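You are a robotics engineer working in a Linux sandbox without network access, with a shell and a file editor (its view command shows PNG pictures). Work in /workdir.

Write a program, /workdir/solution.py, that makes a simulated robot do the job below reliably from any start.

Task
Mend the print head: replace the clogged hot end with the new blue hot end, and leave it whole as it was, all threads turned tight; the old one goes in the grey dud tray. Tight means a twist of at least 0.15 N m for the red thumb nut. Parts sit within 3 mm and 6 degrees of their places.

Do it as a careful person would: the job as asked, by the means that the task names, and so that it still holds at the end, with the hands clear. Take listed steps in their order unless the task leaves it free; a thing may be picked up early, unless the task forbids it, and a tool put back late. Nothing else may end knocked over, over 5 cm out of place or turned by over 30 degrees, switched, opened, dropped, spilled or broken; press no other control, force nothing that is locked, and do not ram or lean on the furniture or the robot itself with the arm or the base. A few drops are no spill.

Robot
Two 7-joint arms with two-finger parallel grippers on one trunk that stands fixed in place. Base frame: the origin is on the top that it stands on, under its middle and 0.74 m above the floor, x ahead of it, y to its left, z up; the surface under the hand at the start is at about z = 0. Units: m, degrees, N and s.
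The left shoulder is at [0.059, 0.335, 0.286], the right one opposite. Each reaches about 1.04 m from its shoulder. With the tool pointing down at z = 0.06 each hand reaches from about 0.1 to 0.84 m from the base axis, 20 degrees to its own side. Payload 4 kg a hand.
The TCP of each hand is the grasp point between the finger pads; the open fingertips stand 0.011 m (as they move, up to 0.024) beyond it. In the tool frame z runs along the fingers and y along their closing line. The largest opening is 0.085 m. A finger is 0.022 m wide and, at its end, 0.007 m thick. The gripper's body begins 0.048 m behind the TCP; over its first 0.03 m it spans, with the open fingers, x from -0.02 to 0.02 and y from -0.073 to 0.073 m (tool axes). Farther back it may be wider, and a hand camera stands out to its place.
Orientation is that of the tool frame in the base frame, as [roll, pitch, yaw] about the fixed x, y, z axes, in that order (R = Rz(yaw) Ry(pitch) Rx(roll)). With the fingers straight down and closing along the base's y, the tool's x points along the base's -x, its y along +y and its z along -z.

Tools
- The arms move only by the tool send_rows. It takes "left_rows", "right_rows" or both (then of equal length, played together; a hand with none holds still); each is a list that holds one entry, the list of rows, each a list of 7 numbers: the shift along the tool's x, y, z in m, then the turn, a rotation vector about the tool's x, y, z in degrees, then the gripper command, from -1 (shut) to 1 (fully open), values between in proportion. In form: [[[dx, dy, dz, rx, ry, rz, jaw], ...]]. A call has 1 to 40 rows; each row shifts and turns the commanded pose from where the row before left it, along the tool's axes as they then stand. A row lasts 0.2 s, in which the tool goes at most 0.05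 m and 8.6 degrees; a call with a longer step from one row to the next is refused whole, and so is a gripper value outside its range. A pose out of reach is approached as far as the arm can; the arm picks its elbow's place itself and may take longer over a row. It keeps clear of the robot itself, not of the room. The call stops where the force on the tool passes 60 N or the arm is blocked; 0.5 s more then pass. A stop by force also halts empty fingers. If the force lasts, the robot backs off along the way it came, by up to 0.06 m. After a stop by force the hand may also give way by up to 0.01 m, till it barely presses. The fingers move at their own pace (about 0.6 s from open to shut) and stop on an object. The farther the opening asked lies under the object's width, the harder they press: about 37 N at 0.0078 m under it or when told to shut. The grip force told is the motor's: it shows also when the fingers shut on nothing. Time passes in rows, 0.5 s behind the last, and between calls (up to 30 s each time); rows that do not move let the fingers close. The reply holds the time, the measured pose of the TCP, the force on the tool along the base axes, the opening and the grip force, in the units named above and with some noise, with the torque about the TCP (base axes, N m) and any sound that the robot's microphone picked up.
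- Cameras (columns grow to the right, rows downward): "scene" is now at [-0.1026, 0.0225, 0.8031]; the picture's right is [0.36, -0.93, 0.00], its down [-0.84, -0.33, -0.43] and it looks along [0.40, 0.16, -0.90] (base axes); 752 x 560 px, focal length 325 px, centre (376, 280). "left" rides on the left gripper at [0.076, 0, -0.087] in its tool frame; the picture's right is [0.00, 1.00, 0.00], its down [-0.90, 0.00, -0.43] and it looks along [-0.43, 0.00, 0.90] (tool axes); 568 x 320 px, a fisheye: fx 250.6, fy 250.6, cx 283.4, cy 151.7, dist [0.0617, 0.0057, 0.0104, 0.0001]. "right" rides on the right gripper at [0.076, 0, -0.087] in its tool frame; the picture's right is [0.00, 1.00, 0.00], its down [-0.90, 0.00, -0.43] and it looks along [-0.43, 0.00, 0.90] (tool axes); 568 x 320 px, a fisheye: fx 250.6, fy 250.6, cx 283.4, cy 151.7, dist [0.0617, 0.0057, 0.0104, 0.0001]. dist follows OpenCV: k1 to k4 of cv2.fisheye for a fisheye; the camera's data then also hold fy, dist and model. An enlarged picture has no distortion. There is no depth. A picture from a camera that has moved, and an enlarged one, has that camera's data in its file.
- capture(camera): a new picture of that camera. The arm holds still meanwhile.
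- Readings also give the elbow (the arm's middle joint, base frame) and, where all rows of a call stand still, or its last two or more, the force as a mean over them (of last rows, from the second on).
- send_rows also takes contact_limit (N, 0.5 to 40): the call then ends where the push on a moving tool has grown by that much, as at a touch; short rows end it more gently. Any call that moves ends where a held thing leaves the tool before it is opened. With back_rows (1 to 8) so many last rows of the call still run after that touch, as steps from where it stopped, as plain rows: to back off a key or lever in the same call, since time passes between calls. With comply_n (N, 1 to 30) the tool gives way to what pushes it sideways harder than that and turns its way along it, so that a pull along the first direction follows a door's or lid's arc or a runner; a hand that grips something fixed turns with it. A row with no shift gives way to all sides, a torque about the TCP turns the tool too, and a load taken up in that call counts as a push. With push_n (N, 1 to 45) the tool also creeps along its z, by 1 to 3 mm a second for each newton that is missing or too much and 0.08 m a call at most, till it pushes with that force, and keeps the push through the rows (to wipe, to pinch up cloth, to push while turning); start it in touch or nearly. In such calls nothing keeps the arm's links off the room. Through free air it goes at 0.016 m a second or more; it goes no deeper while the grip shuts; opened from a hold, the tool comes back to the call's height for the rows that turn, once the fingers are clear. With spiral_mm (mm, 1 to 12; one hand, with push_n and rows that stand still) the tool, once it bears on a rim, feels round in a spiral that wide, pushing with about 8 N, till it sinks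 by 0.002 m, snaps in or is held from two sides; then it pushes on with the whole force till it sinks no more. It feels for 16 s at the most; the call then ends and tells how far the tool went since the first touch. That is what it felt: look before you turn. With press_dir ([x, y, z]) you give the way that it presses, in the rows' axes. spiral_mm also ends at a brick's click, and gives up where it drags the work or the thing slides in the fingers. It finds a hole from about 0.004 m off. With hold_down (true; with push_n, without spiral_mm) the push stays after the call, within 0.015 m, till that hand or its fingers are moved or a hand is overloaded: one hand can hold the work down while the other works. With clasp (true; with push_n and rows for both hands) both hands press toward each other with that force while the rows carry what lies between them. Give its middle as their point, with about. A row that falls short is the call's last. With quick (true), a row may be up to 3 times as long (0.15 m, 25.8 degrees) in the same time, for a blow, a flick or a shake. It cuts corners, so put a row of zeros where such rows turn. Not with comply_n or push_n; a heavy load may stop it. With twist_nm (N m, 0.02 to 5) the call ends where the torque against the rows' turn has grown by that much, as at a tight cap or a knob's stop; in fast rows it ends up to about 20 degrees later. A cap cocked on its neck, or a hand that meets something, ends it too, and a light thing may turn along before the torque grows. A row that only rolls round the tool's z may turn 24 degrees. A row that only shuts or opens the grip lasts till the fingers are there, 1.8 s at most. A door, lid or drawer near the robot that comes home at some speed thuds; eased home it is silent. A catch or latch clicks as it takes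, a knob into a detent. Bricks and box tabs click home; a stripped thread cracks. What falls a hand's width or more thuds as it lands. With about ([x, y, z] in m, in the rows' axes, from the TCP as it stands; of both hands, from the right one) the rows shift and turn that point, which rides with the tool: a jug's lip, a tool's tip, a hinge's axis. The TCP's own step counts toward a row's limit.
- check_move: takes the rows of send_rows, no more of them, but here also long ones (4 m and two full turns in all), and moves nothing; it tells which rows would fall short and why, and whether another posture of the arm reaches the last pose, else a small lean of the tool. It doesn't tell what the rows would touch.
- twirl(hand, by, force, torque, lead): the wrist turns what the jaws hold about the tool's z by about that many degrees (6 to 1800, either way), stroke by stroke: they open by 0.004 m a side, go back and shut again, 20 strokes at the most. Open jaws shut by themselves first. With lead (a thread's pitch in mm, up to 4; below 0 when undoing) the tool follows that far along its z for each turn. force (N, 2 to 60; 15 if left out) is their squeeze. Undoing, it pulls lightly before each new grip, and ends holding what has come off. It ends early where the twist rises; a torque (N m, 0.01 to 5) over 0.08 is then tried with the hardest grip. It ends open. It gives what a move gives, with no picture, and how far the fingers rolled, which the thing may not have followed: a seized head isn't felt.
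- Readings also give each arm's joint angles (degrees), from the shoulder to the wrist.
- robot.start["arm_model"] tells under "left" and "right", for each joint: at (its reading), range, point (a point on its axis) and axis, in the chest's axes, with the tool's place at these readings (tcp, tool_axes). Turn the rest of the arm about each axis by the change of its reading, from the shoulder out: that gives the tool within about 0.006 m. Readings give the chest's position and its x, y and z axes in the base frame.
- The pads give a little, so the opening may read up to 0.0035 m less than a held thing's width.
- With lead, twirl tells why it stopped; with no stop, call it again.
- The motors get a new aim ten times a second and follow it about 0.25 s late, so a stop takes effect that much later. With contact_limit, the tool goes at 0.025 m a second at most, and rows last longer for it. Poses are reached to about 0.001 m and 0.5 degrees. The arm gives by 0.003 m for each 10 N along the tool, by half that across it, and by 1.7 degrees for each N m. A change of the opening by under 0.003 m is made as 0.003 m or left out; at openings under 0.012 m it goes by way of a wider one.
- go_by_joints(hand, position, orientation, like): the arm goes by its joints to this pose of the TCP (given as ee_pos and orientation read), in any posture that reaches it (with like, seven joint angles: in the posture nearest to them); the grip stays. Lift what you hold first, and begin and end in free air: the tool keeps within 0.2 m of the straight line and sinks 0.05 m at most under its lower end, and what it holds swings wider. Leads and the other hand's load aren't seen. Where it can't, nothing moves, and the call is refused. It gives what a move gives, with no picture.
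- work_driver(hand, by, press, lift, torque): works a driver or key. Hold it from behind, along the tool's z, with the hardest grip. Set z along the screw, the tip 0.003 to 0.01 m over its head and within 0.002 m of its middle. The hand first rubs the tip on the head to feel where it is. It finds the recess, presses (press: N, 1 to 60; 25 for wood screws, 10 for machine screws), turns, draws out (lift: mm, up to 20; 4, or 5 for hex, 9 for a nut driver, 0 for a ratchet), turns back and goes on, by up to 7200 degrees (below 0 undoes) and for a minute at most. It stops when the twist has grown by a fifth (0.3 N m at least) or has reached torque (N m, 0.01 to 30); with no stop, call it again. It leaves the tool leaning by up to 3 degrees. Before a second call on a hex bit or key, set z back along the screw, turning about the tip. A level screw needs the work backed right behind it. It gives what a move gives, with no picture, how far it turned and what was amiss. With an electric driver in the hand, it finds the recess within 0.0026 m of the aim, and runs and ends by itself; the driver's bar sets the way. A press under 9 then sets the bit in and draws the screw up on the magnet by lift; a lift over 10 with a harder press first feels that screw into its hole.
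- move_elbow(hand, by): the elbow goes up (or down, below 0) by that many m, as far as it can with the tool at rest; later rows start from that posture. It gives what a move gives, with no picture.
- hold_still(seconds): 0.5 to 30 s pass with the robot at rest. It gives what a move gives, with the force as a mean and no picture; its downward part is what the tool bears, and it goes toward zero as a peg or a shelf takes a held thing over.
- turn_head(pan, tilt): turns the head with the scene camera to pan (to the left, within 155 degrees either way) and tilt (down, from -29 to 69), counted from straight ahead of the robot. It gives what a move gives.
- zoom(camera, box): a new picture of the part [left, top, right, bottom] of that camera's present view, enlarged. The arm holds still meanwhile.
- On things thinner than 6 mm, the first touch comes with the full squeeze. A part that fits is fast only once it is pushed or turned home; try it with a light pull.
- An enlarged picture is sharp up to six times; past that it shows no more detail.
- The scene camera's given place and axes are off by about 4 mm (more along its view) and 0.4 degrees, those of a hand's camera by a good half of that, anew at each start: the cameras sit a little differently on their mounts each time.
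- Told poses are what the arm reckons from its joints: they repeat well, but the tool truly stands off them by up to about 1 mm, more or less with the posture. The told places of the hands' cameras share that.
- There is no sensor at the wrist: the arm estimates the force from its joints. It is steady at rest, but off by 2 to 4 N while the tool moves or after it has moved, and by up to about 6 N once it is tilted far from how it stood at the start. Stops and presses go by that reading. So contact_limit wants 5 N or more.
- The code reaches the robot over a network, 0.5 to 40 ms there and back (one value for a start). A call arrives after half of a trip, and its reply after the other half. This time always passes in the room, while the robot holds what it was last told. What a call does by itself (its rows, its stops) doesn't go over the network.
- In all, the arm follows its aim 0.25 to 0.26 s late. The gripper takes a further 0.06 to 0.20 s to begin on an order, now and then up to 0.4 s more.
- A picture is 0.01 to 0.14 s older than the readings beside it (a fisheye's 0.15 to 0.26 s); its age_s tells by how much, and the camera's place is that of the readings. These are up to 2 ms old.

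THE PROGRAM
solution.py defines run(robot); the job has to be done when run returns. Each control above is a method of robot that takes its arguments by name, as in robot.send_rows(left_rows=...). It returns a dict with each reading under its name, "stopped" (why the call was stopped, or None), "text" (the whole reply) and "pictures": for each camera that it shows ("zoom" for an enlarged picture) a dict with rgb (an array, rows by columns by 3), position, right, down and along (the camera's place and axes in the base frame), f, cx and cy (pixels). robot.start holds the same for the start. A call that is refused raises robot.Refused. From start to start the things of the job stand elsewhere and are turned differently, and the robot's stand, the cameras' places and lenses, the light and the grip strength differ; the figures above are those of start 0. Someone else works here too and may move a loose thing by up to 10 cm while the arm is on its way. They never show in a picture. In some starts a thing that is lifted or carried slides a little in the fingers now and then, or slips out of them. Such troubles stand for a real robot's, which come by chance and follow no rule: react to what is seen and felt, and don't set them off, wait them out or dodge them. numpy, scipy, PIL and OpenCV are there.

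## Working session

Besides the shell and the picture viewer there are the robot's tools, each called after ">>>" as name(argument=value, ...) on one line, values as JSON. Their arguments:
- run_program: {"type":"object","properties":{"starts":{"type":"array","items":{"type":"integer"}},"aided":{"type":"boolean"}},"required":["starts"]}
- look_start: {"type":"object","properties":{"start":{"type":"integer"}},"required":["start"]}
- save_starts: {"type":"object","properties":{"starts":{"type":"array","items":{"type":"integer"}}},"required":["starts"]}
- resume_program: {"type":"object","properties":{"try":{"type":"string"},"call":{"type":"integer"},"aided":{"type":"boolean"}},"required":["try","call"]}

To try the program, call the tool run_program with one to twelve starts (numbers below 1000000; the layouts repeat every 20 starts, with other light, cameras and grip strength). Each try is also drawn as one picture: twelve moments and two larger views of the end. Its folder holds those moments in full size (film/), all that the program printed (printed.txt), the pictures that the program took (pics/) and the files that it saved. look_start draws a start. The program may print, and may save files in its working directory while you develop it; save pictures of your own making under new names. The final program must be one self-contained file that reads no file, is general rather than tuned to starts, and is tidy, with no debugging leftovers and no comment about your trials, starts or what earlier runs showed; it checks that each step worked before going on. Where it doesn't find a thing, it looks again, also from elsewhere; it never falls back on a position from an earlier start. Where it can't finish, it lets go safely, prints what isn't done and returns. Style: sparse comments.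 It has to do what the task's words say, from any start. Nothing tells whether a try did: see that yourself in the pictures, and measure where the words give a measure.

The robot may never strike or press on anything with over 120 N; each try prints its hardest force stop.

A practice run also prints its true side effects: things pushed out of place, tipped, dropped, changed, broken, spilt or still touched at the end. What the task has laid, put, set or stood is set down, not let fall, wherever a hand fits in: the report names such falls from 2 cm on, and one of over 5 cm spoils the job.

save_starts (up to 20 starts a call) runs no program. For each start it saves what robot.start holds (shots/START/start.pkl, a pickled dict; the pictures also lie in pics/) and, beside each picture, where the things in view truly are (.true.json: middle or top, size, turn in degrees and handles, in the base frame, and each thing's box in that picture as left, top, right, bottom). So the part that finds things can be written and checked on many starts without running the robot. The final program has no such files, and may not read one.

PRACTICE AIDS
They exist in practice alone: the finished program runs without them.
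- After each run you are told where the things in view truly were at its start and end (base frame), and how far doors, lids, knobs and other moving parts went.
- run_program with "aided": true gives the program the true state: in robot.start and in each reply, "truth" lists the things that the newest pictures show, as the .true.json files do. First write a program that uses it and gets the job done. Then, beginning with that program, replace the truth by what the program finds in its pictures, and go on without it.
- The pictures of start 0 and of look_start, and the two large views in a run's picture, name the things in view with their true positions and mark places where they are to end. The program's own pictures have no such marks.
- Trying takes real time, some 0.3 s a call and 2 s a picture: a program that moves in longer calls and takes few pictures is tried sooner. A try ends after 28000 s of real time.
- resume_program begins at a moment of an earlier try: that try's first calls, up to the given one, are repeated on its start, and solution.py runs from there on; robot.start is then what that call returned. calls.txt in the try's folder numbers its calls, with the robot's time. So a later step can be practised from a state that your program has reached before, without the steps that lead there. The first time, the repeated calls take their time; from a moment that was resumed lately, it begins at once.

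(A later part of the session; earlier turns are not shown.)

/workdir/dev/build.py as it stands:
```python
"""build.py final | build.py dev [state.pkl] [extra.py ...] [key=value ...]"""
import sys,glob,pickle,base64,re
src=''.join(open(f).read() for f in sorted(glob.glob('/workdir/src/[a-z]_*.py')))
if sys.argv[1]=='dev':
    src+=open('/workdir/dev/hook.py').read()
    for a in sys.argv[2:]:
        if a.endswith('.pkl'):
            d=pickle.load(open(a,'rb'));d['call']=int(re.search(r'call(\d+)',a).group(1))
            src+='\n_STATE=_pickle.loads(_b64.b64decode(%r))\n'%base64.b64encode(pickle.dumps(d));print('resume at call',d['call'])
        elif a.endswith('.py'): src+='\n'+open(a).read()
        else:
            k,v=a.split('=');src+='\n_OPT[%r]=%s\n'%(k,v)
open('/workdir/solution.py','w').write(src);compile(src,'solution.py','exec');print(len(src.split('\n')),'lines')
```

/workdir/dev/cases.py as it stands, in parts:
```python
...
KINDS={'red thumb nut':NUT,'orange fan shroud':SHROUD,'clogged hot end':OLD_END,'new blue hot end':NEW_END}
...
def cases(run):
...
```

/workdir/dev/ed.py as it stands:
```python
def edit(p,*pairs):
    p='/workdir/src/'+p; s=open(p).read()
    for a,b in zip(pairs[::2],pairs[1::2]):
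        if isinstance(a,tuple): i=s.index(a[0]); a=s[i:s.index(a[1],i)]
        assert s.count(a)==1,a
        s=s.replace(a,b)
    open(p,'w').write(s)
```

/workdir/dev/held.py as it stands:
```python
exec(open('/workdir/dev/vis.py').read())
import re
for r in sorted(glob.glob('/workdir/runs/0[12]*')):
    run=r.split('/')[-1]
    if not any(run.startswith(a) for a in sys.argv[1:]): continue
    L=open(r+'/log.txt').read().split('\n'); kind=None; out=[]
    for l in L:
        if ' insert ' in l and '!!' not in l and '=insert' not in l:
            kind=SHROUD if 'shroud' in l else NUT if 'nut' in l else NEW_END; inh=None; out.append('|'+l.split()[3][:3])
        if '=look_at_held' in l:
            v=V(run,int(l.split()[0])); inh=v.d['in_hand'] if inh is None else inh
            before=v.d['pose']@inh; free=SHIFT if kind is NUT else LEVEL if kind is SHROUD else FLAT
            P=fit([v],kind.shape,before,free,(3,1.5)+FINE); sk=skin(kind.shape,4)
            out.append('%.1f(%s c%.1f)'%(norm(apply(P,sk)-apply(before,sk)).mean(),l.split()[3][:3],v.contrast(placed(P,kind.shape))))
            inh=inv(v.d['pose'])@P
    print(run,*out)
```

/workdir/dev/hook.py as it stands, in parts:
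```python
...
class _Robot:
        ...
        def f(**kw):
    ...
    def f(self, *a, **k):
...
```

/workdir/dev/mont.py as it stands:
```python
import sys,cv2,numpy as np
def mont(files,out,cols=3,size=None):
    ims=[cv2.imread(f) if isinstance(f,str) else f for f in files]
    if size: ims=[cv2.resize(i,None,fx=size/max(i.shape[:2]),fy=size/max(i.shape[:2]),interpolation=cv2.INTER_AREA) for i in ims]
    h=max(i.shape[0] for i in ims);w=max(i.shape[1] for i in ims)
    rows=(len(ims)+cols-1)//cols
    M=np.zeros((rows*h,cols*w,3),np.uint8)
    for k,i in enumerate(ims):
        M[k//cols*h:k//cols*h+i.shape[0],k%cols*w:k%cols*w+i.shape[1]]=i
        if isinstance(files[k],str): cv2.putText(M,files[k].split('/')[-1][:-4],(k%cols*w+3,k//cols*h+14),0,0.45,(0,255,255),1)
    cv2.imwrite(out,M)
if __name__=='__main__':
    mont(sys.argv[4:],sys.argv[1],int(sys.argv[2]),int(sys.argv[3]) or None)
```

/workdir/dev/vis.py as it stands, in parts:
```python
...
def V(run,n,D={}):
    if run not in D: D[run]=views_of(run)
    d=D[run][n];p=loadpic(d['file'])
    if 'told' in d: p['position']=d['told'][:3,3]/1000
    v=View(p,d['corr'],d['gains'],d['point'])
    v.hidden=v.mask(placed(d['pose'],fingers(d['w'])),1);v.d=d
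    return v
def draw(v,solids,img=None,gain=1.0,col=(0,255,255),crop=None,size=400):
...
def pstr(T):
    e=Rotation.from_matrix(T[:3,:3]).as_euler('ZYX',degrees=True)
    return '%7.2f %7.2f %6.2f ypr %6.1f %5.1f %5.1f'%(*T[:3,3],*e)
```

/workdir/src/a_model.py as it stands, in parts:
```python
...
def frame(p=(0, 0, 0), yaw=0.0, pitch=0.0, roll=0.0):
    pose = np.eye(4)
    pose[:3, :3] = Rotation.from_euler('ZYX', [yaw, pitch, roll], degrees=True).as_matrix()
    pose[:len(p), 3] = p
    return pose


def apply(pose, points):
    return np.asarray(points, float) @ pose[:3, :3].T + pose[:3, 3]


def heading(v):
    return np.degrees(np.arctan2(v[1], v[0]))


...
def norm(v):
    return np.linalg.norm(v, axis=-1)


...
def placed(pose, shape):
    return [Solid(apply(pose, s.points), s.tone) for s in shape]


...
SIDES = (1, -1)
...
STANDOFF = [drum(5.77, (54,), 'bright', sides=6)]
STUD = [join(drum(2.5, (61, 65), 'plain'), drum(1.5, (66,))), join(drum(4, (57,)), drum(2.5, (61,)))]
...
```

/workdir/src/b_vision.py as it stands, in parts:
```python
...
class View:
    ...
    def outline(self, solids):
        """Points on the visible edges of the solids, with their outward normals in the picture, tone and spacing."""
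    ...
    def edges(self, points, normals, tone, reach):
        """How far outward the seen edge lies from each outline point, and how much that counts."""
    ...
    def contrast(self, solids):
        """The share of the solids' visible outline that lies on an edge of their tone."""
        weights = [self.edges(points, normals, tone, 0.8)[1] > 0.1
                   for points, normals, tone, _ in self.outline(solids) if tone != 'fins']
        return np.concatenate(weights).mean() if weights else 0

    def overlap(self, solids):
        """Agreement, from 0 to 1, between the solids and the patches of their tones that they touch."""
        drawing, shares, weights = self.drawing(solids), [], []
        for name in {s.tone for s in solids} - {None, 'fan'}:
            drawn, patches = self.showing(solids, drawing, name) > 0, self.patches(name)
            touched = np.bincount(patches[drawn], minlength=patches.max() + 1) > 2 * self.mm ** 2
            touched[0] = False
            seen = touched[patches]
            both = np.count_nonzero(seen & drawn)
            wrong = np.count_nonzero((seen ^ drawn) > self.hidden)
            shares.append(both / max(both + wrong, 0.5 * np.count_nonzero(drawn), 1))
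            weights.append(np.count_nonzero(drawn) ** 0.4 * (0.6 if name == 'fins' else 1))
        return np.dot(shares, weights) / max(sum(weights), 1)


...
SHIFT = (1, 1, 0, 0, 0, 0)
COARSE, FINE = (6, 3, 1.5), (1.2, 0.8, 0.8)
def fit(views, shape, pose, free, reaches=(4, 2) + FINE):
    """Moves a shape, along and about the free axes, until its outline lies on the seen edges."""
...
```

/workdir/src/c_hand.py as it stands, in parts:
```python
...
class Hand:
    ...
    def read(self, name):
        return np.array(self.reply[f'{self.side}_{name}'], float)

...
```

View /workdir/v/a.png

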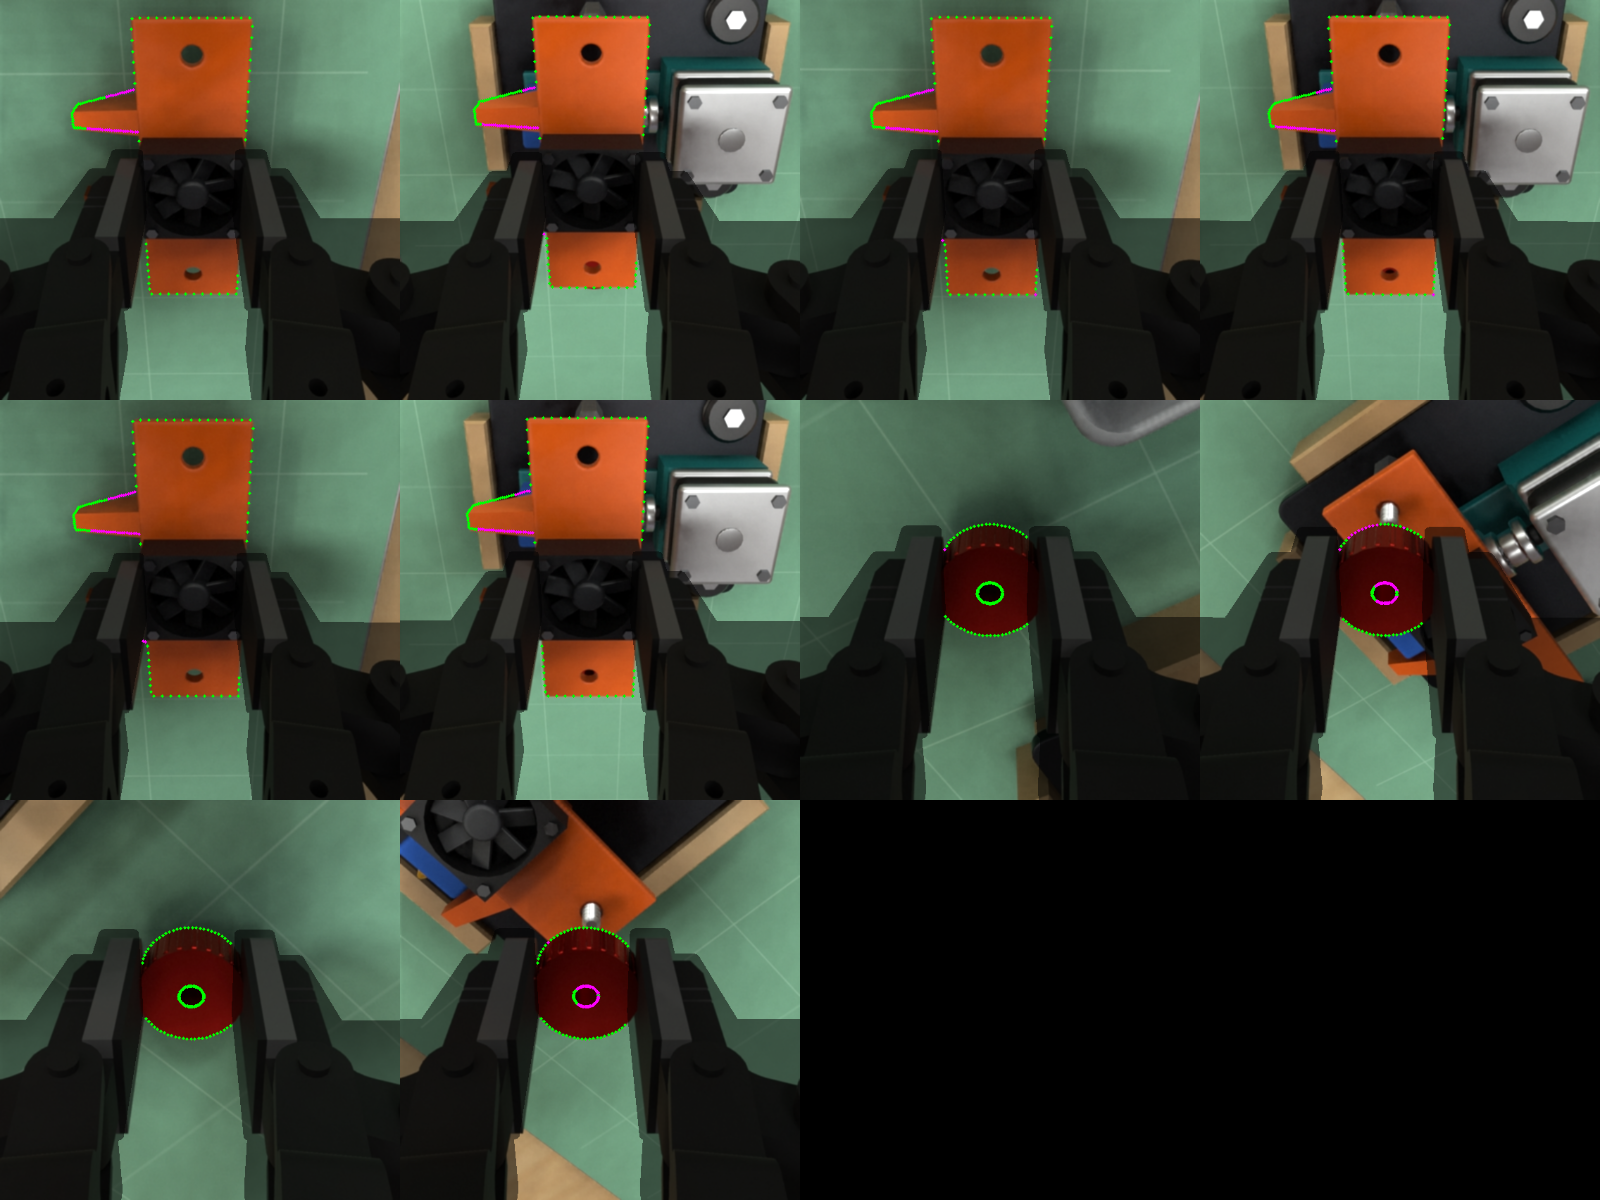

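```bash
cd /workdir && python - <<'EOF'
exec(open('dev/ed.py').read())
edit('b_vision.py',("        weights = [self.edges(points, normals, tone, 0.8)[1] > 0.1","\n    def overlap"),"""        seen = length = 0
        for points, normals, tone, spacing in self.outline(solids):
            if tone != 'fins':
                seen += spacing * np.count_nonzero(self.edges(points, normals, tone, 0.8)[1] > 0.1)
                length += spacing * len(points)
        return seen / max(length, 1)
""")
EOF
python dev/held.py 017 018 020 ; time python dev/rec.py 020
```

```text
017_start0 |new 0.5(0.5 c1.0) 2.0(1.5 c1.0) |new 1.5(1.5 c1.0) 0.2(0.5 c1.0) |fan 1.3(1.0 c0.9) 0.6(0.4 c0.9) |lef 1.2(1.1 c1.0) 0.3(0.7 c0.7) |rig 2.0(2.0 c1.0) 0.1(0.8 c0.9)
017_start10 |new 0.1(0.1 c1.0) |new 0.5(0.4 c1.0) 1.9(1.9 c1.0) |new 1.0(0.9 c1.0) 0.3(0.4 c1.0) |fan 1.0(0.4 c0.9) 0.5(0.4 c0.9) |lef 0.3(0.3 c1.0) 0.5(1.0 c0.7) |lef 0.4(0.4 c1.0) 0.0(0.2 c0.6) |rig 0.6(0.5 c1.0) 0.4(0.8 c0.8)
017_start3 |new 0.2(0.1 c1.0) 2.5(2.4 c1.0) |new 0.5(0.4 c1.0) 0.4(0.1 c1.0) |fan 1.5(1.4 c0.8) 0.3(0.5 c0.8) |lef 2.5(2.5 c1.0) 0.2(0.3 c0.8) |rig 1.8(2.0 c1.0) 0.1(0.3 c0.8)
017_start7 |new 0.4(0.4 c1.0) 1.9(2.5 c1.0) |new 0.5(0.5 c1.0) 0.4(0.1 c1.0) |fan 0.8(0.8 c0.9) 3.6(1.0 c0.9) |fan 0.5(0.4 c0.9) 0.7(0.9 c0.9) |fan 1.1(1.1 c0.9) 0.4(0.6 c0.9) |lef 1.1(1.0 c1.0) 0.2(0.4 c0.6) |rig 1.2(1.0 c1.0) 0.3(0.6 c0.8)
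018_start25 |new 0.5(0.5 c1.0) 0.0(0.0 c1.0) |fan 1.0(0.9 c0.9) 0.2(0.2 c0.9) |lef 0.9(0.9 c1.0) 0.1(0.0 c0.8) |rig 1.2(1.1 c1.0) 0.1(0.0 c0.9)
018_start28
018_start31
018_start37 |new 0.2(0.1 c1.0) 0.6(0.6 c1.0) |fan 1.0(0.9 c0.9) 0.2(0.2 c0.9) |lef 0.8(0.7 c1.0) 0.1(0.0 c0.7) |rig 0.2(0.1 c1.0) 0.0(0.0 c0.9)
020_start22
020_start26 |new 0.3(0.3 c1.0) |new 0.4(0.3 c1.0) 0.2(0.1 c1.0) |fan 1.0(0.9 c0.9) |fan 0.6(0.6 c0.9) |fan 1.2(1.2 c0.9) 0.8(0.8 c0.9) |lef 0.4(0.3 c1.0) |lef 0.5(0.5 c1.0) 0.0(0.0 c0.6) |rig 0.9(0.8 c1.0)
020_start28
020_start31 |new 0.6(0.6 c1.0) |new 0.4(0.3 c1.0) |new 0.5(0.5 c1.0) 1.0(1.0 c1.0) |new 0.4(0.4 c1.0) |new 0.5(0.4 c1.0) 0.1(0.0 c1.0) |fan 1.1(1.0 c0.9) |fan 1.1(1.1 c0.9) 0.9(0.9 c0.9) |fan 1.4(1.3 c0.9) |fan 1.2(1.1 c0.9) 0.9(0.8 c0.9)
20 020_start26 clogged 65 BAD [0.84] 0 [-1.8 -0.3 -5.1]  3
52 020_start31 clogged 90 BAD [0.76] 0 [-2.   0.5 -5.1]  4
53 020_start31 clogged 90 ok [0.73] 11 [-2.6  1.3  0.5] MORE 4
clogged 5 scores [0.73 0.74 0.76] cpu 11
new blu 9 scores [0.8  0.85 0.86] cpu 4
orange  20 scores [0.86 0.88 0.9 ] cpu 10
red thu 37 scores [0.79 0.84 0.85] cpu 2
real	2m35.542s
user	5m4.849s
sys	0m0.882s
```

```bash
cd /workdir && cat dev/cases.py | head -40; cat > dev/r2.py <<'EOF'
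exec(open('/workdir/dev/cases.py').read().split("if __name__")[0])
C=pickle.load(open('v/cases%s.pkl'%sys.argv[1],'rb')); R={r[0]:r for r in pickle.load(open('v/rec.pkl','rb'))}
ims=[]
for i in map(int,sys.argv[2:]):
    run,ns,name,t=C[i]; print(i,run,ns,t['centre'],t['yaw'],t['tilt'],pstr(R[i][-1]))
    for n in ns[:2]:
        v=V(run,n); ims.append(draw(v,placed(R[i][-1],KINDS[name].shape),gain=1.3,crop=60))
ims+=[ims[0]*0]*(-len(ims)%4)
cv2.imwrite('/workdir/v/a.png',np.vstack([np.hstack(ims[k:k+4]) for k in range(0,len(ims),4)]))
EOF
python dev/r2.py 020 20 52 53
```

```text
"""collects recognition cases from the logs: views of each inspect with the truth"""
exec(open('/workdir/dev/vis.py').read())
import re
KINDS={'red thumb nut':NUT,'orange fan shroud':SHROUD,'clogged hot end':OLD_END,'new blue hot end':NEW_END}
NAME={'nut':'red thumb nut','shroud':'orange fan shroud','clogged':'clogged hot end','new':'new blue hot end'}
def cases(run):
    D=views_of(run); ns=sorted(D); L=open(f'/workdir/runs/{run}/log.txt').read().split('\n'); out=[]
    for i,l in enumerate(L):
        if '=inspect' in l:
            n=int(l.split()[0]); prev=max([int(x.split()[0]) for x in L[:i] if x[:4].strip().isdigit() and int(x.split()[0])<n])
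            vs=[k for k in ns if prev<k<=n]
            nxt=[x for x in L[i:] if '=locate' in x or '!! locate' in x]
            if not nxt or len(vs)<2: continue
            name=[v for k,v in NAME.items() if k in nxt[0]]
            if not name: continue
            ts=[t for t in D[vs[0]]['truth'] if t['name']==name[0] and 'centre' in t]
            if not ts: continue
            t=min(ts,key=lambda t:norm((np.array(t['centre'])*1000-D[vs[0]]['point'])[:2]))
            if norm((np.array(t['centre'])*1000-D[vs[0]]['point'])[:2])<55: out.append((run,vs,name[0],t))
    return out
if __name__=='__main__':
    C=[];seen=set()
    for r in sorted(glob.glob('/workdir/runs/'+sys.argv[1]+'*')):
        for c in cases(r.split('/')[-1]):
            key=(c[0],c[2],tuple(c[3]['centre']),c[3]['tilt'])
            if key not in seen: seen.add(key);C.append(c)
    pickle.dump(C,open('/workdir/v/cases%s.pkl'%sys.argv[1],'wb'))
    print(len(C)); print([(i,c[0][9:],c[1][0],len(c[1]),c[2][:7],c[3]['tilt']) for i,c in enumerate(C) if c[3]['tilt']>3])
20 020_start26 [401, 404] [0.272, 0.054, 0.044] -111.0 65  275.64   52.98  39.51 ypr   -7.1   0.0   0.0
52 020_start31 [273, 276] [0.268, 0.008, 0.044] 144.0 90  270.33    5.18  39.87 ypr  -37.4   0.0   0.0
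53 020_start31 [299, 302] [0.219, 0.079, 0.021] -37.0 90  220.77   76.95  22.24 ypr  -37.7   2.4  10.4
```

View /workdir/v/a.png

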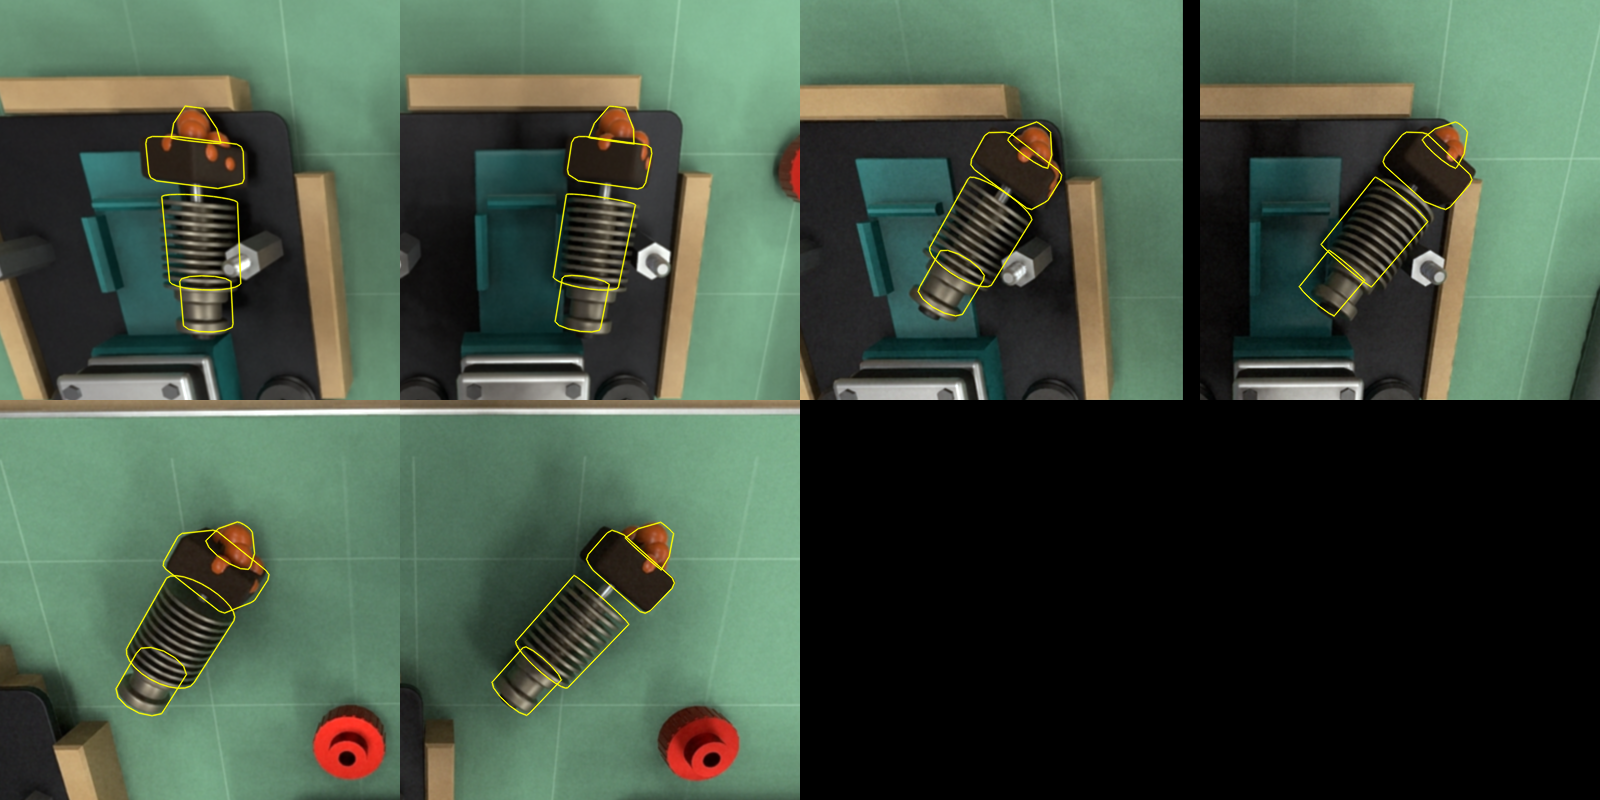

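```bash
cd /workdir && cat dev/ev.py | head -40; time python dev/ev.py nut,shroud,end 017 018 | tail -12; cat > dev/posts.py <<'EOF'
exec(open('/workdir/dev/vis.py').read())
for r in sorted(glob.glob('/workdir/runs/0[12]*')):
    run=r.split('/')[-1]
    if not any(run.startswith(a) for a in sys.argv[1:]): continue
    out=[]
    for l in open(r+'/log.txt').read().split('\n'):
        if ' post [' in l:
            v=V(run,int(l.split()[0])); p=np.array(l.split('[')[1].split(']')[0].split(),float); H=v.d['head']
            shape=STANDOFF if p[2]<56 else STUD
            post=min((apply(H,[0,40*s,0]) for s in SIDES),key=lambda q:norm((q-p)[:2]))
            P=fit([v],shape,frame(post,heading(H[:3,0])),SHIFT,(3,2)+FINE)
            out.append('%.2f/c%.1f(%s)'%(norm((P[:3,3]-p)[:2]),v.contrast(placed(P,shape)),l.split()[-1][1:4]))
    print(run,*out)
EOF
python dev/posts.py 017 018
```

```text
"""overlap at the fitted true pose, for all recorded views"""
import os
exec(open('/workdir/dev/vis.py').read())
if os.environ.get('SRC'):
    for f in sorted(glob.glob(os.environ['SRC']+'/[a-z]_*.py')): exec(open(f).read())
from multiprocessing import Pool
KINDS={'red thumb nut':NUT,'orange fan shroud':SHROUD,'clogged hot end':OLD_END,'new blue hot end':NEW_END}
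def tpose(t):
    k=KINDS[t['name']]; sk=np.vstack([s.points for s in k.shape]); mid=(sk.min(0)+sk.max(0))/2
    T=frame(np.array(t['centre'])*1000,t['yaw']+90); return T@frame(-mid)
def job(a):
    run,n=a; v=V(run,n); out=[]
    if v.d['w']<80 or v.mm<2.5: return out
    for t in v.d['truth']:
        if t['name'] in names and 'centre' in t and t['tilt']<5:
            T=tpose(t)
            if norm((T[:3,3]-v.d['point'])[:2])>(50 if t['name']=='red thumb nut' else 25): continue
            k=KINDS[t['name']]
            if k is not NUT:
                others=[s for u in v.d['truth'] if u['name'] in KINDS and u is not t and 'centre' in u and u['centre'][2]>t['centre'][2] for s in placed(tpose(u),KINDS[u['name']].shape)]
                if any(norm((s.points.mean(0)-T[:3,3])[:2])<60 for s in others): continue
            P=fit([v],k.shape,frame((1.5,-1.5,0))@T,SHIFT,(6,3,1.5)+FINE)
            out.append((run,n,t['name'],round(T[2,3]),v.overlap(placed(P,k.shape)),(P-T)[:2,3]))
    return out
names=[n for n in KINDS if any(a in n for a in sys.argv[1].split(','))]
runs=[r.split('/')[-1] for p in sys.argv[2:] for r in sorted(glob.glob(f'/workdir/runs/{p}*'))]
with Pool(8) as P: R=[x for o in P.map(job,[(r,n) for r in runs for n in sorted(views_of(r))],4) for x in o]
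pickle.dump(R,open('/workdir/v/ev.pkl','wb'))
for name in names:
  for hi in (0,1):
    S=[x for x in R if x[2]==name and (x[3]>35)==hi]
    if not S: continue
    o=np.array([x[4] for x in S]); e=np.array([x[5]-np.median([y[5] for y in S if y[0]==x[0]],axis=0) for x in S])
    print(name,'high' if hi else 'low',len(S),'overlap',np.percentile(o,[0,5,25,50]),'err',np.percentile(norm(e),[50,95,100]),[(x[0],x[1],round(x[4],2)) for x in sorted(S,key=lambda x:x[4])[:4]])
red thumb nut low 52 overlap [0.82 0.82 0.84 0.86] err [0.39 0.72 0.85] [('017_start10', 433, np.float64(0.82)), ('017_start7', 91, np.float64(0.82)), ('017_start10', 77, np.float64(0.82)), ('017_start10', 147, np.float64(0.82))]
red thumb nut high 102 overlap [0.8  0.83 0.85 0.87] err [0.84 3.63 5.16] [('017_start3', 15, np.float64(0.8)), ('018_start28', 16, np.float64(0.81)), ('018_start25', 16, np.float64(0.83)), ('017_start10', 85, np.float64(0.83))]
orange fan shroud low 40 overlap [0.88 0.88 0.88 0.89] err [0.31 0.74 0.87] [('017_start0', 350, np.float64(0.88)), ('017_start0', 201, np.float64(0.88)), ('017_start7', 479, np.float64(0.88)), ('017_start0', 362, np.float64(0.88))]
orange fan shroud high 24 overlap [0.82 0.83 0.86 0.87] err [0.36 0.68 0.74] [('017_start3', 162, np.float64(0.82)), ('018_start37', 189, np.float64(0.83)), ('017_start0', 176, np.float64(0.83)), ('017_start10', 154, np.float64(0.83))]
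clogged hot end low 18 overlap [0.73 0.73 0.76 0.83] err [0.42 0.6  0.77] [('018_start25', 219, np.float64(0.73)), ('017_start7', 234, np.float64(0.73)), ('018_start25', 500, np.float64(0.74)), ('017_start0', 235, np.float64(0.74))]
clogged hot end high 14 overlap [0.77 0.79 0.84 0.85] err [0.31 0.71 1.01] [('017_start7', 205, np.float64(0.77)), ('017_start3', 188, np.float64(0.8)), ('017_start0', 209, np.float64(0.83)), ('017_start7', 208, np.float64(0.83))]
new blue hot end low 32 overlap [0.66 0.81 0.89 0.9 ] err [0.66 2.18 2.44] [('017_start10', 224, np.float64(0.66)), ('017_start3', 242, np.float64(0.76)), ('017_start10', 274, np.float64(0.86)), ('017_start10', 227, np.float64(0.86))]
new blue hot end high 10 overlap [0.85 0.85 0.87 0.87] err [0.27 0.32 0.32] [('018_start25', 267, np.float64(0.85)), ('017_start0', 344, np.float64(0.85)), ('018_start37', 290, np.float64(0.86)), ('017_start0', 341, np.float64(0.87))]
017_start0 0.00/c0.7(0.7) 0.00/c0.7(0.7) 0.01/c0.7(0.7) 0.00/c0.7(0.7) 0.00/c0.9(0.8) 0.00/c0.8(0.7) 0.00/c1.0(0.9) 0.00/c1.0(1.0)
017_start10 0.01/c0.7(0.7) 0.00/c0.6(0.6) 0.01/c0.8(0.8) 0.01/c0.1(0.1) 0.00/c1.0(1.0) 0.01/c0.6(0.5) 0.01/c0.1(0.1) 0.00/c1.0(1.0) 0.00/c0.6(0.6) 0.00/c0.6(0.5) 0.00/c1.0(0.9) 0.01/c1.0(0.9) 0.00/c1.0(1.0)
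017_start3 0.00/c1.0(1.0) 0.00/c0.5(0.5) 0.01/c1.0(1.0) 0.00/c0.6(0.5) 0.00/c1.0(0.9) 0.00/c0.8(0.8) 0.00/c1.0(0.9) 0.00/c1.0(1.0)
017_start7 0.00/c1.0(0.9) 0.01/c0.7(0.6) 0.01/c1.0(1.0) 0.01/c0.8(0.8) 0.00/c0.8(0.7) 0.01/c0.7(0.6) 0.00/c1.0(1.0) 0.00/c0.7(0.7) 0.00/c1.0(1.0) 0.00/c0.8(0.7) 0.01/c1.0(1.0) 0.00/c0.7(0.6) 0.00/c1.0(0.9) 0.00/c1.0(1.0)
018_start25 0.00/c0.8(0.7) 0.00/c0.2(0.2) 0.00/c1.0(1.0) 0.00/c0.8(0.7) 0.01/c0.2(0.2) 0.00/c1.0(1.0) 0.01/c1.0(1.0) 0.00/c1.0(1.0)
018_start28
018_start31
018_start37 0.01/c0.8(0.8) 0.00/c0.6(0.6) 0.00/c1.0(1.0) 0.00/c0.8(0.8) 0.00/c1.0(0.9) 0.00/c1.0(1.0)
real	0m11.576s
user	0m19.986s
sys	0m1.976s
```

```bash
cd /workdir
python dev/build.py dev notight=1 dev/drops.py
```

```text
1440 lines
```

>>> run_program(starts=[22,26,28,31], aided=true)

```text
start 22: the program ran to its end; ended at 1251 s after 761 calls; force stops 0; side effects: none; picture: runs/023_start22/film.png
truly, at the start (base frame, m): new blue hot end middle [0.372, -0.328, 0.021], turned 120.0 degrees; orange fan shroud middle [0.319, -0.12, 0.054], turned -90.0 degrees; red thumb nut middle [0.33, -0.08, 0.065], turned -90.0 degrees; red thumb nut middle [0.33, -0.16, 0.065], turned -90.0 degrees; clogged hot end middle [0.326, -0.12, 0.041], turned -90.0 degrees; dud tray top [0.385, 0.055, 0.014], turned -90.0 degrees; print head leaflet middle [0.613, -0.161, 0.133], turned -87.0 degrees; grey dud tray middle [0.385, 0.055, 0.023], turned -90.0 degrees; print head carriage middle [0.346, -0.12, 0.044], turned -90.0 degrees; print head board middle [0.35, -0.12, 0.015], turned -90.0 degrees
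truly, at the end (base frame, m): new blue hot end middle [0.326, -0.12, 0.041], turned -90.0 degrees; orange fan shroud middle [0.318, -0.119, 0.054], turned -90.0 degrees; red thumb nut middle [0.33, -0.08, 0.07], turned 17.0 degrees; red thumb nut middle [0.33, -0.16, 0.07], turned -139.0 degrees; clogged hot end middle [0.388, 0.055, 0.025], turned 167.0 degrees; dud tray top [0.386, 0.055, 0.014], turned -90.0 degrees; print head carriage middle [0.346, -0.12, 0.044], turned -90.0 degrees; print head board middle [0.35, -0.12, 0.015], turned -90.0 degrees; print head leaflet middle [0.613, -0.161, 0.133], turned -87.0 degrees; grey dud tray middle [0.386, 0.055, 0.023], turned -90.0 degrees
Trying again: it slipped out of the fingers
Trying again: it slipped out of the fingers
Trying again: it slipped out of the fingers
Trying again: it slipped out of the fingers
Trying again: it slipped out of the fingers
Trying again: it slipped out of the fingers
Trying again: it slipped out of the fingers
Trying again: it slipped out of the fingers
The print head is mended.

start 26: the program ran to its end; ended at 964 s after 601 calls; force stops 0; side effects: none; picture: runs/023_start26/film.png
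truly, at the start (base frame, m): new blue hot end middle [0.326, -0.178, 0.021], turned -81.0 degrees; orange fan shroud middle [0.269, 0.03, 0.054], turned -90.0 degrees; red thumb nut middle [0.28, 0.07, 0.065], turned -90.0 degrees; red thumb nut middle [0.28, -0.01, 0.065], turned -90.0 degrees; clogged hot end middle [0.276, 0.03, 0.041], turned -90.0 degrees; dud tray top [0.335, 0.205, 0.014], turned -90.0 degrees; grey dud tray middle [0.335, 0.205, 0.023], turned -90.0 degrees; print head leaflet middle [0.564, 0.031, 0.133], turned -92.0 degrees; print head carriage middle [0.296, 0.03, 0.044], turned -90.0 degrees; print head board middle [0.3, 0.03, 0.015], turned -90.0 degrees
truly, at the end (base frame, m): new blue hot end middle [0.277, 0.03, 0.041], turned -90.0 degrees; orange fan shroud middle [0.269, 0.03, 0.054], turned -90.0 degrees; red thumb nut middle [0.209, 0.109, 0.019], turned -168.0 degrees; red thumb nut middle [0.28, -0.076, 0.019], turned 10.0 degrees; clogged hot end middle [0.335, 0.21, 0.025], turned -91.0 degrees; dud tray top [0.335, 0.206, 0.014], turned -91.0 degrees; print head carriage middle [0.296, 0.03, 0.044], turned -90.0 degrees; print head board middle [0.3, 0.03, 0.015], turned -90.0 degrees; grey dud tray middle [0.335, 0.206, 0.023], turned -91.0 degrees; print head leaflet middle [0.564, 0.031, 0.133], turned -92.0 degrees
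Trying again: it slipped out of the fingers
Trying again: it slipped out of the fingers
Trying again: it slipped out of the fingers
Trying again: it slipped out of the fingers
Trying again: it slipped out of the fingers
Trying again: it slipped out of the fingers
Trying again: the arm did not get where it was sent
Trying again: the arm cannot be lifted
Trying again: the arm cannot be lifted
Trying again: the arm cannot be lifted
Trying again: the arm cannot be lifted
Trying again: the arm cannot be lifted
Trying again: the arm cannot be lifted
Trying again: the arm cannot be lifted
Trying again: the arm cannot be lifted
Not done: screw the left nut tight; screw the right nut tight; leave the clogged hot end in the dud tray

start 28: the program ran to its end; ended at 611 s after 305 calls; force stops 0; side effects: none; picture: runs/023_start28/film.png
truly, at the start (base frame, m): new blue hot end middle [0.46, -0.193, 0.021], turned -22.0 degrees; orange fan shroud middle [0.319, -0.12, 0.054], turned -90.0 degrees; red thumb nut middle [0.33, -0.08, 0.065], turned -90.0 degrees; red thumb nut middle [0.33, -0.16, 0.065], turned -90.0 degrees; clogged hot end middle [0.326, -0.12, 0.041], turned -90.0 degrees; dud tray top [0.385, 0.055, 0.014], turned -90.0 degrees; print head carriage middle [0.346, -0.12, 0.044], turned -90.0 degrees; print head board middle [0.35, -0.12, 0.015], turned -90.0 degrees; print head leaflet middle [0.618, -0.137, 0.133], turned -92.0 degrees; grey dud tray middle [0.385, 0.055, 0.023], turned -90.0 degrees
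truly, at the end (base frame, m): new blue hot end middle [0.46, -0.194, 0.021], turned -22.0 degrees; orange fan shroud middle [0.382, -0.275, 0.023], turned -68.0 degrees; red thumb nut middle [0.289, 0.035, 0.02], turned 104.0 degrees; red thumb nut middle [0.35, -0.194, 0.021], turned -50.0 degrees; clogged hot end middle [0.327, -0.12, 0.041], turned -89.0 degrees; dud tray top [0.385, 0.055, 0.014], turned -90.0 degrees; print head carriage middle [0.346, -0.12, 0.044], turned -90.0 degrees; print head board middle [0.35, -0.12, 0.015], turned -90.0 degrees; print head leaflet middle [0.618, -0.137, 0.133], turned -92.0 degrees; grey dud tray middle [0.385, 0.055, 0.023], turned -90.0 degrees
Trying again: it slipped out of the fingers
Trying again: the arm did not get where it was sent
Trying again: the arm did not get where it was sent
Trying again: it slipped out of the fingers
Trying again: there is no room to grip the right nut
Trying again: there is no room to grip the right nut
Trying again: it slipped out of the fingers
Trying again: the arm did not get where it was sent
Trying again: the arm did not get where it was sent
Trying again: the arm did not get where it was sent
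Trying again: the arm did not get where it was sent
Trying again: the arm did not get where it was sent
Trying again: the arm did not get where it was sent
Trying again: the arm did not get where it was sent
Trying again: the arm did not get where it was sent
Trying again: the arm did not get where it was sent
Trying again: the arm did not get where it was sent
Trying again: the arm did not get where it was sent
Trying again: the arm did not get where it was sent
Not done: set the left nut aside; set the right nut aside; put the clogged hot end in the dud tray; fit the new hot end; fit the fan shroud; screw the left nut tight; screw the right nut tight; leave the clogged hot end in the dud tray

start 31: the program ran to its end; ended at 1264 s after 777 calls; force stops 0; side effects: none; picture: runs/023_start31/film.png
truly, at the start (base frame, m): new blue hot end middle [0.391, -0.229, 0.021], turned 124.0 degrees; orange fan shroud middle [0.269, -0.02, 0.054], turned -90.0 degrees; red thumb nut middle [0.28, 0.02, 0.065], turned -90.0 degrees; red thumb nut middle [0.28, -0.06, 0.065], turned -90.0 degrees; clogged hot end middle [0.276, -0.02, 0.041], turned -90.0 degrees; dud tray top [0.335, 0.155, 0.014], turned -90.0 degrees; grey dud tray middle [0.335, 0.155, 0.023], turned -90.0 degrees; print head leaflet middle [0.563, 0.007, 0.133], turned -88.0 degrees; print head carriage middle [0.296, -0.02, 0.044], turned -90.0 degrees; print head board middle [0.3, -0.02, 0.015], turned -90.0 degrees
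truly, at the end (base frame, m): new blue hot end middle [0.277, -0.02, 0.041], turned 90.0 degrees; orange fan shroud middle [0.269, -0.02, 0.054], turned -90.0 degrees; red thumb nut middle [0.28, 0.02, 0.07], turned 131.0 degrees; red thumb nut middle [0.28, -0.06, 0.07], turned 15.0 degrees; clogged hot end middle [0.335, 0.154, 0.025], turned 89.0 degrees; dud tray top [0.335, 0.155, 0.014], turned -90.0 degrees; print head carriage middle [0.296, -0.02, 0.044], turned -90.0 degrees; print head board middle [0.3, -0.02, 0.015], turned -90.0 degrees; grey dud tray middle [0.335, 0.155, 0.023], turned -90.0 degrees; print head leaflet middle [0.563, 0.007, 0.133], turned -88.0 degrees
Trying again: it slipped out of the fingers
Trying again: it slipped out of the fingers
Trying again: it slipped out of the fingers
Trying again: it slipped out of the fingers
Trying again: it slipped out of the fingers
Trying again: it slipped out of the fingers
Trying again: the arm did not get where it was sent
Trying again: it slipped out of the fingers
Trying again: it slipped out of the fingers
The print head is mended.
```

```bash
cd /workdir; cat dev/lg.sh; grep -n "!!\|DROP\|####\|joints\|short" runs/023_start26/log.txt | cut -c1-260 | tail -50
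```

```text
#!/bin/bash
# lg.sh run from to width
grep -v "=survey\| post \|spin\|=feel\|=calib\|spot_head\|=find_posts\|^ *[0-9]* *[0-9]* *\(set_aside\|unscrew\|tighten\) \|come off" /workdir/runs/$1/log.txt | sed 's/  */ /g; s/stopped in row.*the held thing left the tool.*/NATURAL SLIP/; s/ *it slipped out of the fingers//' | awk -v a=$2 -v b=$3 '$1>=a && $1<=b' | cut -c1-${4:-150}
1:   0     0  #### step 0 real 0
7:  25    37  #### step 1 real 55
13:  79   169   DROP left nut at -9.6 62.8 83.7 ypr -69.2 -0.2 -0.2
14:  80   170   !! unscrew it slipped out of the fingers
17:  88   179  #### step 2 real 354
23: 141   311   DROP right nut at 0.1 -65.3 83.3 ypr -152.3 -0.2 -0.2
24: 142   312   !! unscrew it slipped out of the fingers
27: 150   321  #### step 3 real 721
33: 169   346   DROP fan shroud at 34.6 -46.0 94.3 ypr 0.7 0.4 -0.3
34: 170   347   !! set_aside it slipped out of the fingers
43: 200   394  #### step 4 real 849
46: 206   404  #### step 5 real 864
49: 212   410  #### step 6 real 875
55: 231   436  DROP clogged hot end at 35.9 94.1 59.6 ypr -51.1 0.6 0.0
71: 297   530  #### step 7 real 1082
83: 328   582   DROP new hot end at 13.5 -55.7 89.6 ypr 2.3 -0.2 0.2
84: 329   583   !! insert it slipped out of the fingers
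104: 390   660  #### step 8 real 1314
115: 419   698   DROP fan shroud at 26.1 -33.5 95.0 ypr 1.6 -0.3 -0.4
116: 420   699   !! insert it slipped out of the fingers
136: 483   783  #### step 9 real 1527
142: 502   812   >> send_rows [0.2355, 0.1667, 0.0754] 0.0224 [-0.1, 1.4, 0.3] right hand out of reach, approached as far as the arm can: row 20 (row 20: joint 7 at its end (1 is at the shoulder); short by 0.001 m and 4.0 degrees)
143: 502   812   !! set_aside the arm did not get where it was sent
145: 511   835  >> joints [0.3402, -0.1506, 0.3999] [180.0, -0.1, 90.0] [20.6, 2.9, -12.5, 86.6, 0.6, 90.5, 57.0] 
152: 537   879  >> joints [0.3399, -0.1505, 0.4] [-179.9, 0.2, 90.1] [22.3, 3.0, -11.0, 86.5, 0.7, 90.8, 56.8] 
159: 560   914  >> joints [0.3401, -0.1499, 0.4002] [179.8, -0.1, 90.2] [23.4, 2.7, -9.6, 86.7, 0.5, 90.4, 57.2] stops so far: 2
166: 590   955  >> send_rows [0.2117, 0.1229, 0.0985] 0.0391 [-2.3, 0.5, 2.8] right hand out of reach, approached as far as the arm can: row 2 (row 2: joint 6, 7 at its end (1 is at the shoulder); short by 0.01 m and 0.0 degrees) | stops so far: 2
167: 591   955  >> send_rows [0.2108, 0.1212, 0.1069] 0.0391 [-2.0, 0.3, 3.8] right hand out of reach, approached as far as the arm can: row 1 (row 1: joint 6, 7 at its end (1 is at the shoulder); short by 0.029 m and 0.0 degrees) | stops so far: 2
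168: 592   956  >> send_rows [0.2097, 0.1202, 0.1183] 0.0391 [-1.7, -1.3, 2.5] right hand out of reach, approached as far as the arm can: row 1 (row 1: joint 6, 7 at its end (1 is at the shoulder); short by 0.025 m and 0.0 degrees) | stops so far: 2
169: 593   957  >> send_rows [0.2095, 0.1181, 0.1297] 0.0391 [-2.3, 0.3, 2.6] right hand out of reach, approached as far as the arm can: row 1 (row 1: joint 6, 7 at its end (1 is at the shoulder); short by 0.024 m and 0.0 degrees) | stops so far: 2
170: 594   958  >> send_rows [0.2094, 0.1167, 0.1388] 0.0391 [-2.9, 0.2, 1.2] right hand out of reach, approached as far as the arm can: row 1 (row 1: joint 6, 7 at its end (1 is at the shoulder); short by 0.03 m and 0.0 degrees) | stops so far: 2
171: 595   958  >> send_rows [0.209, 0.115, 0.1501] 0.0391 [-2.2, 1.4, 2.4] right hand out of reach, approached as far as the arm can: row 1 (row 1: joint 6, 7 at its end (1 is at the shoulder); short by 0.026 m and 0.0 degrees) | stops so far: 2
172: 596   959  >> send_rows [0.2077, 0.1126, 0.1602] 0.0391 [-2.0, 0.8, 3.5] right hand out of reach, approached as far as the arm can: row 1 (row 1: joint 6, 7 at its end (1 is at the shoulder); short by 0.025 m and 0.0 degrees) | stops so far: 2
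173: 597   960  >> send_rows [0.2068, 0.1115, 0.1699] 0.0391 [-2.1, 0.0, 3.1] right hand out of reach, approached as far as the arm can: row 1 (row 1: joint 6, 7 at its end (1 is at the shoulder); short by 0.031 m and 0.0 degrees) | stops so far: 2
175: 598   960   >> send_rows [0.2059, 0.1091, 0.1782] 0.0391 [-2.8, -0.3, 1.2] right hand out of reach, approached as far as the arm can: row 1 (row 1: joint 6, 7 at its end (1 is at the shoulder); short by 0.03 m and 0.0 degrees) | stops so far: 2
```

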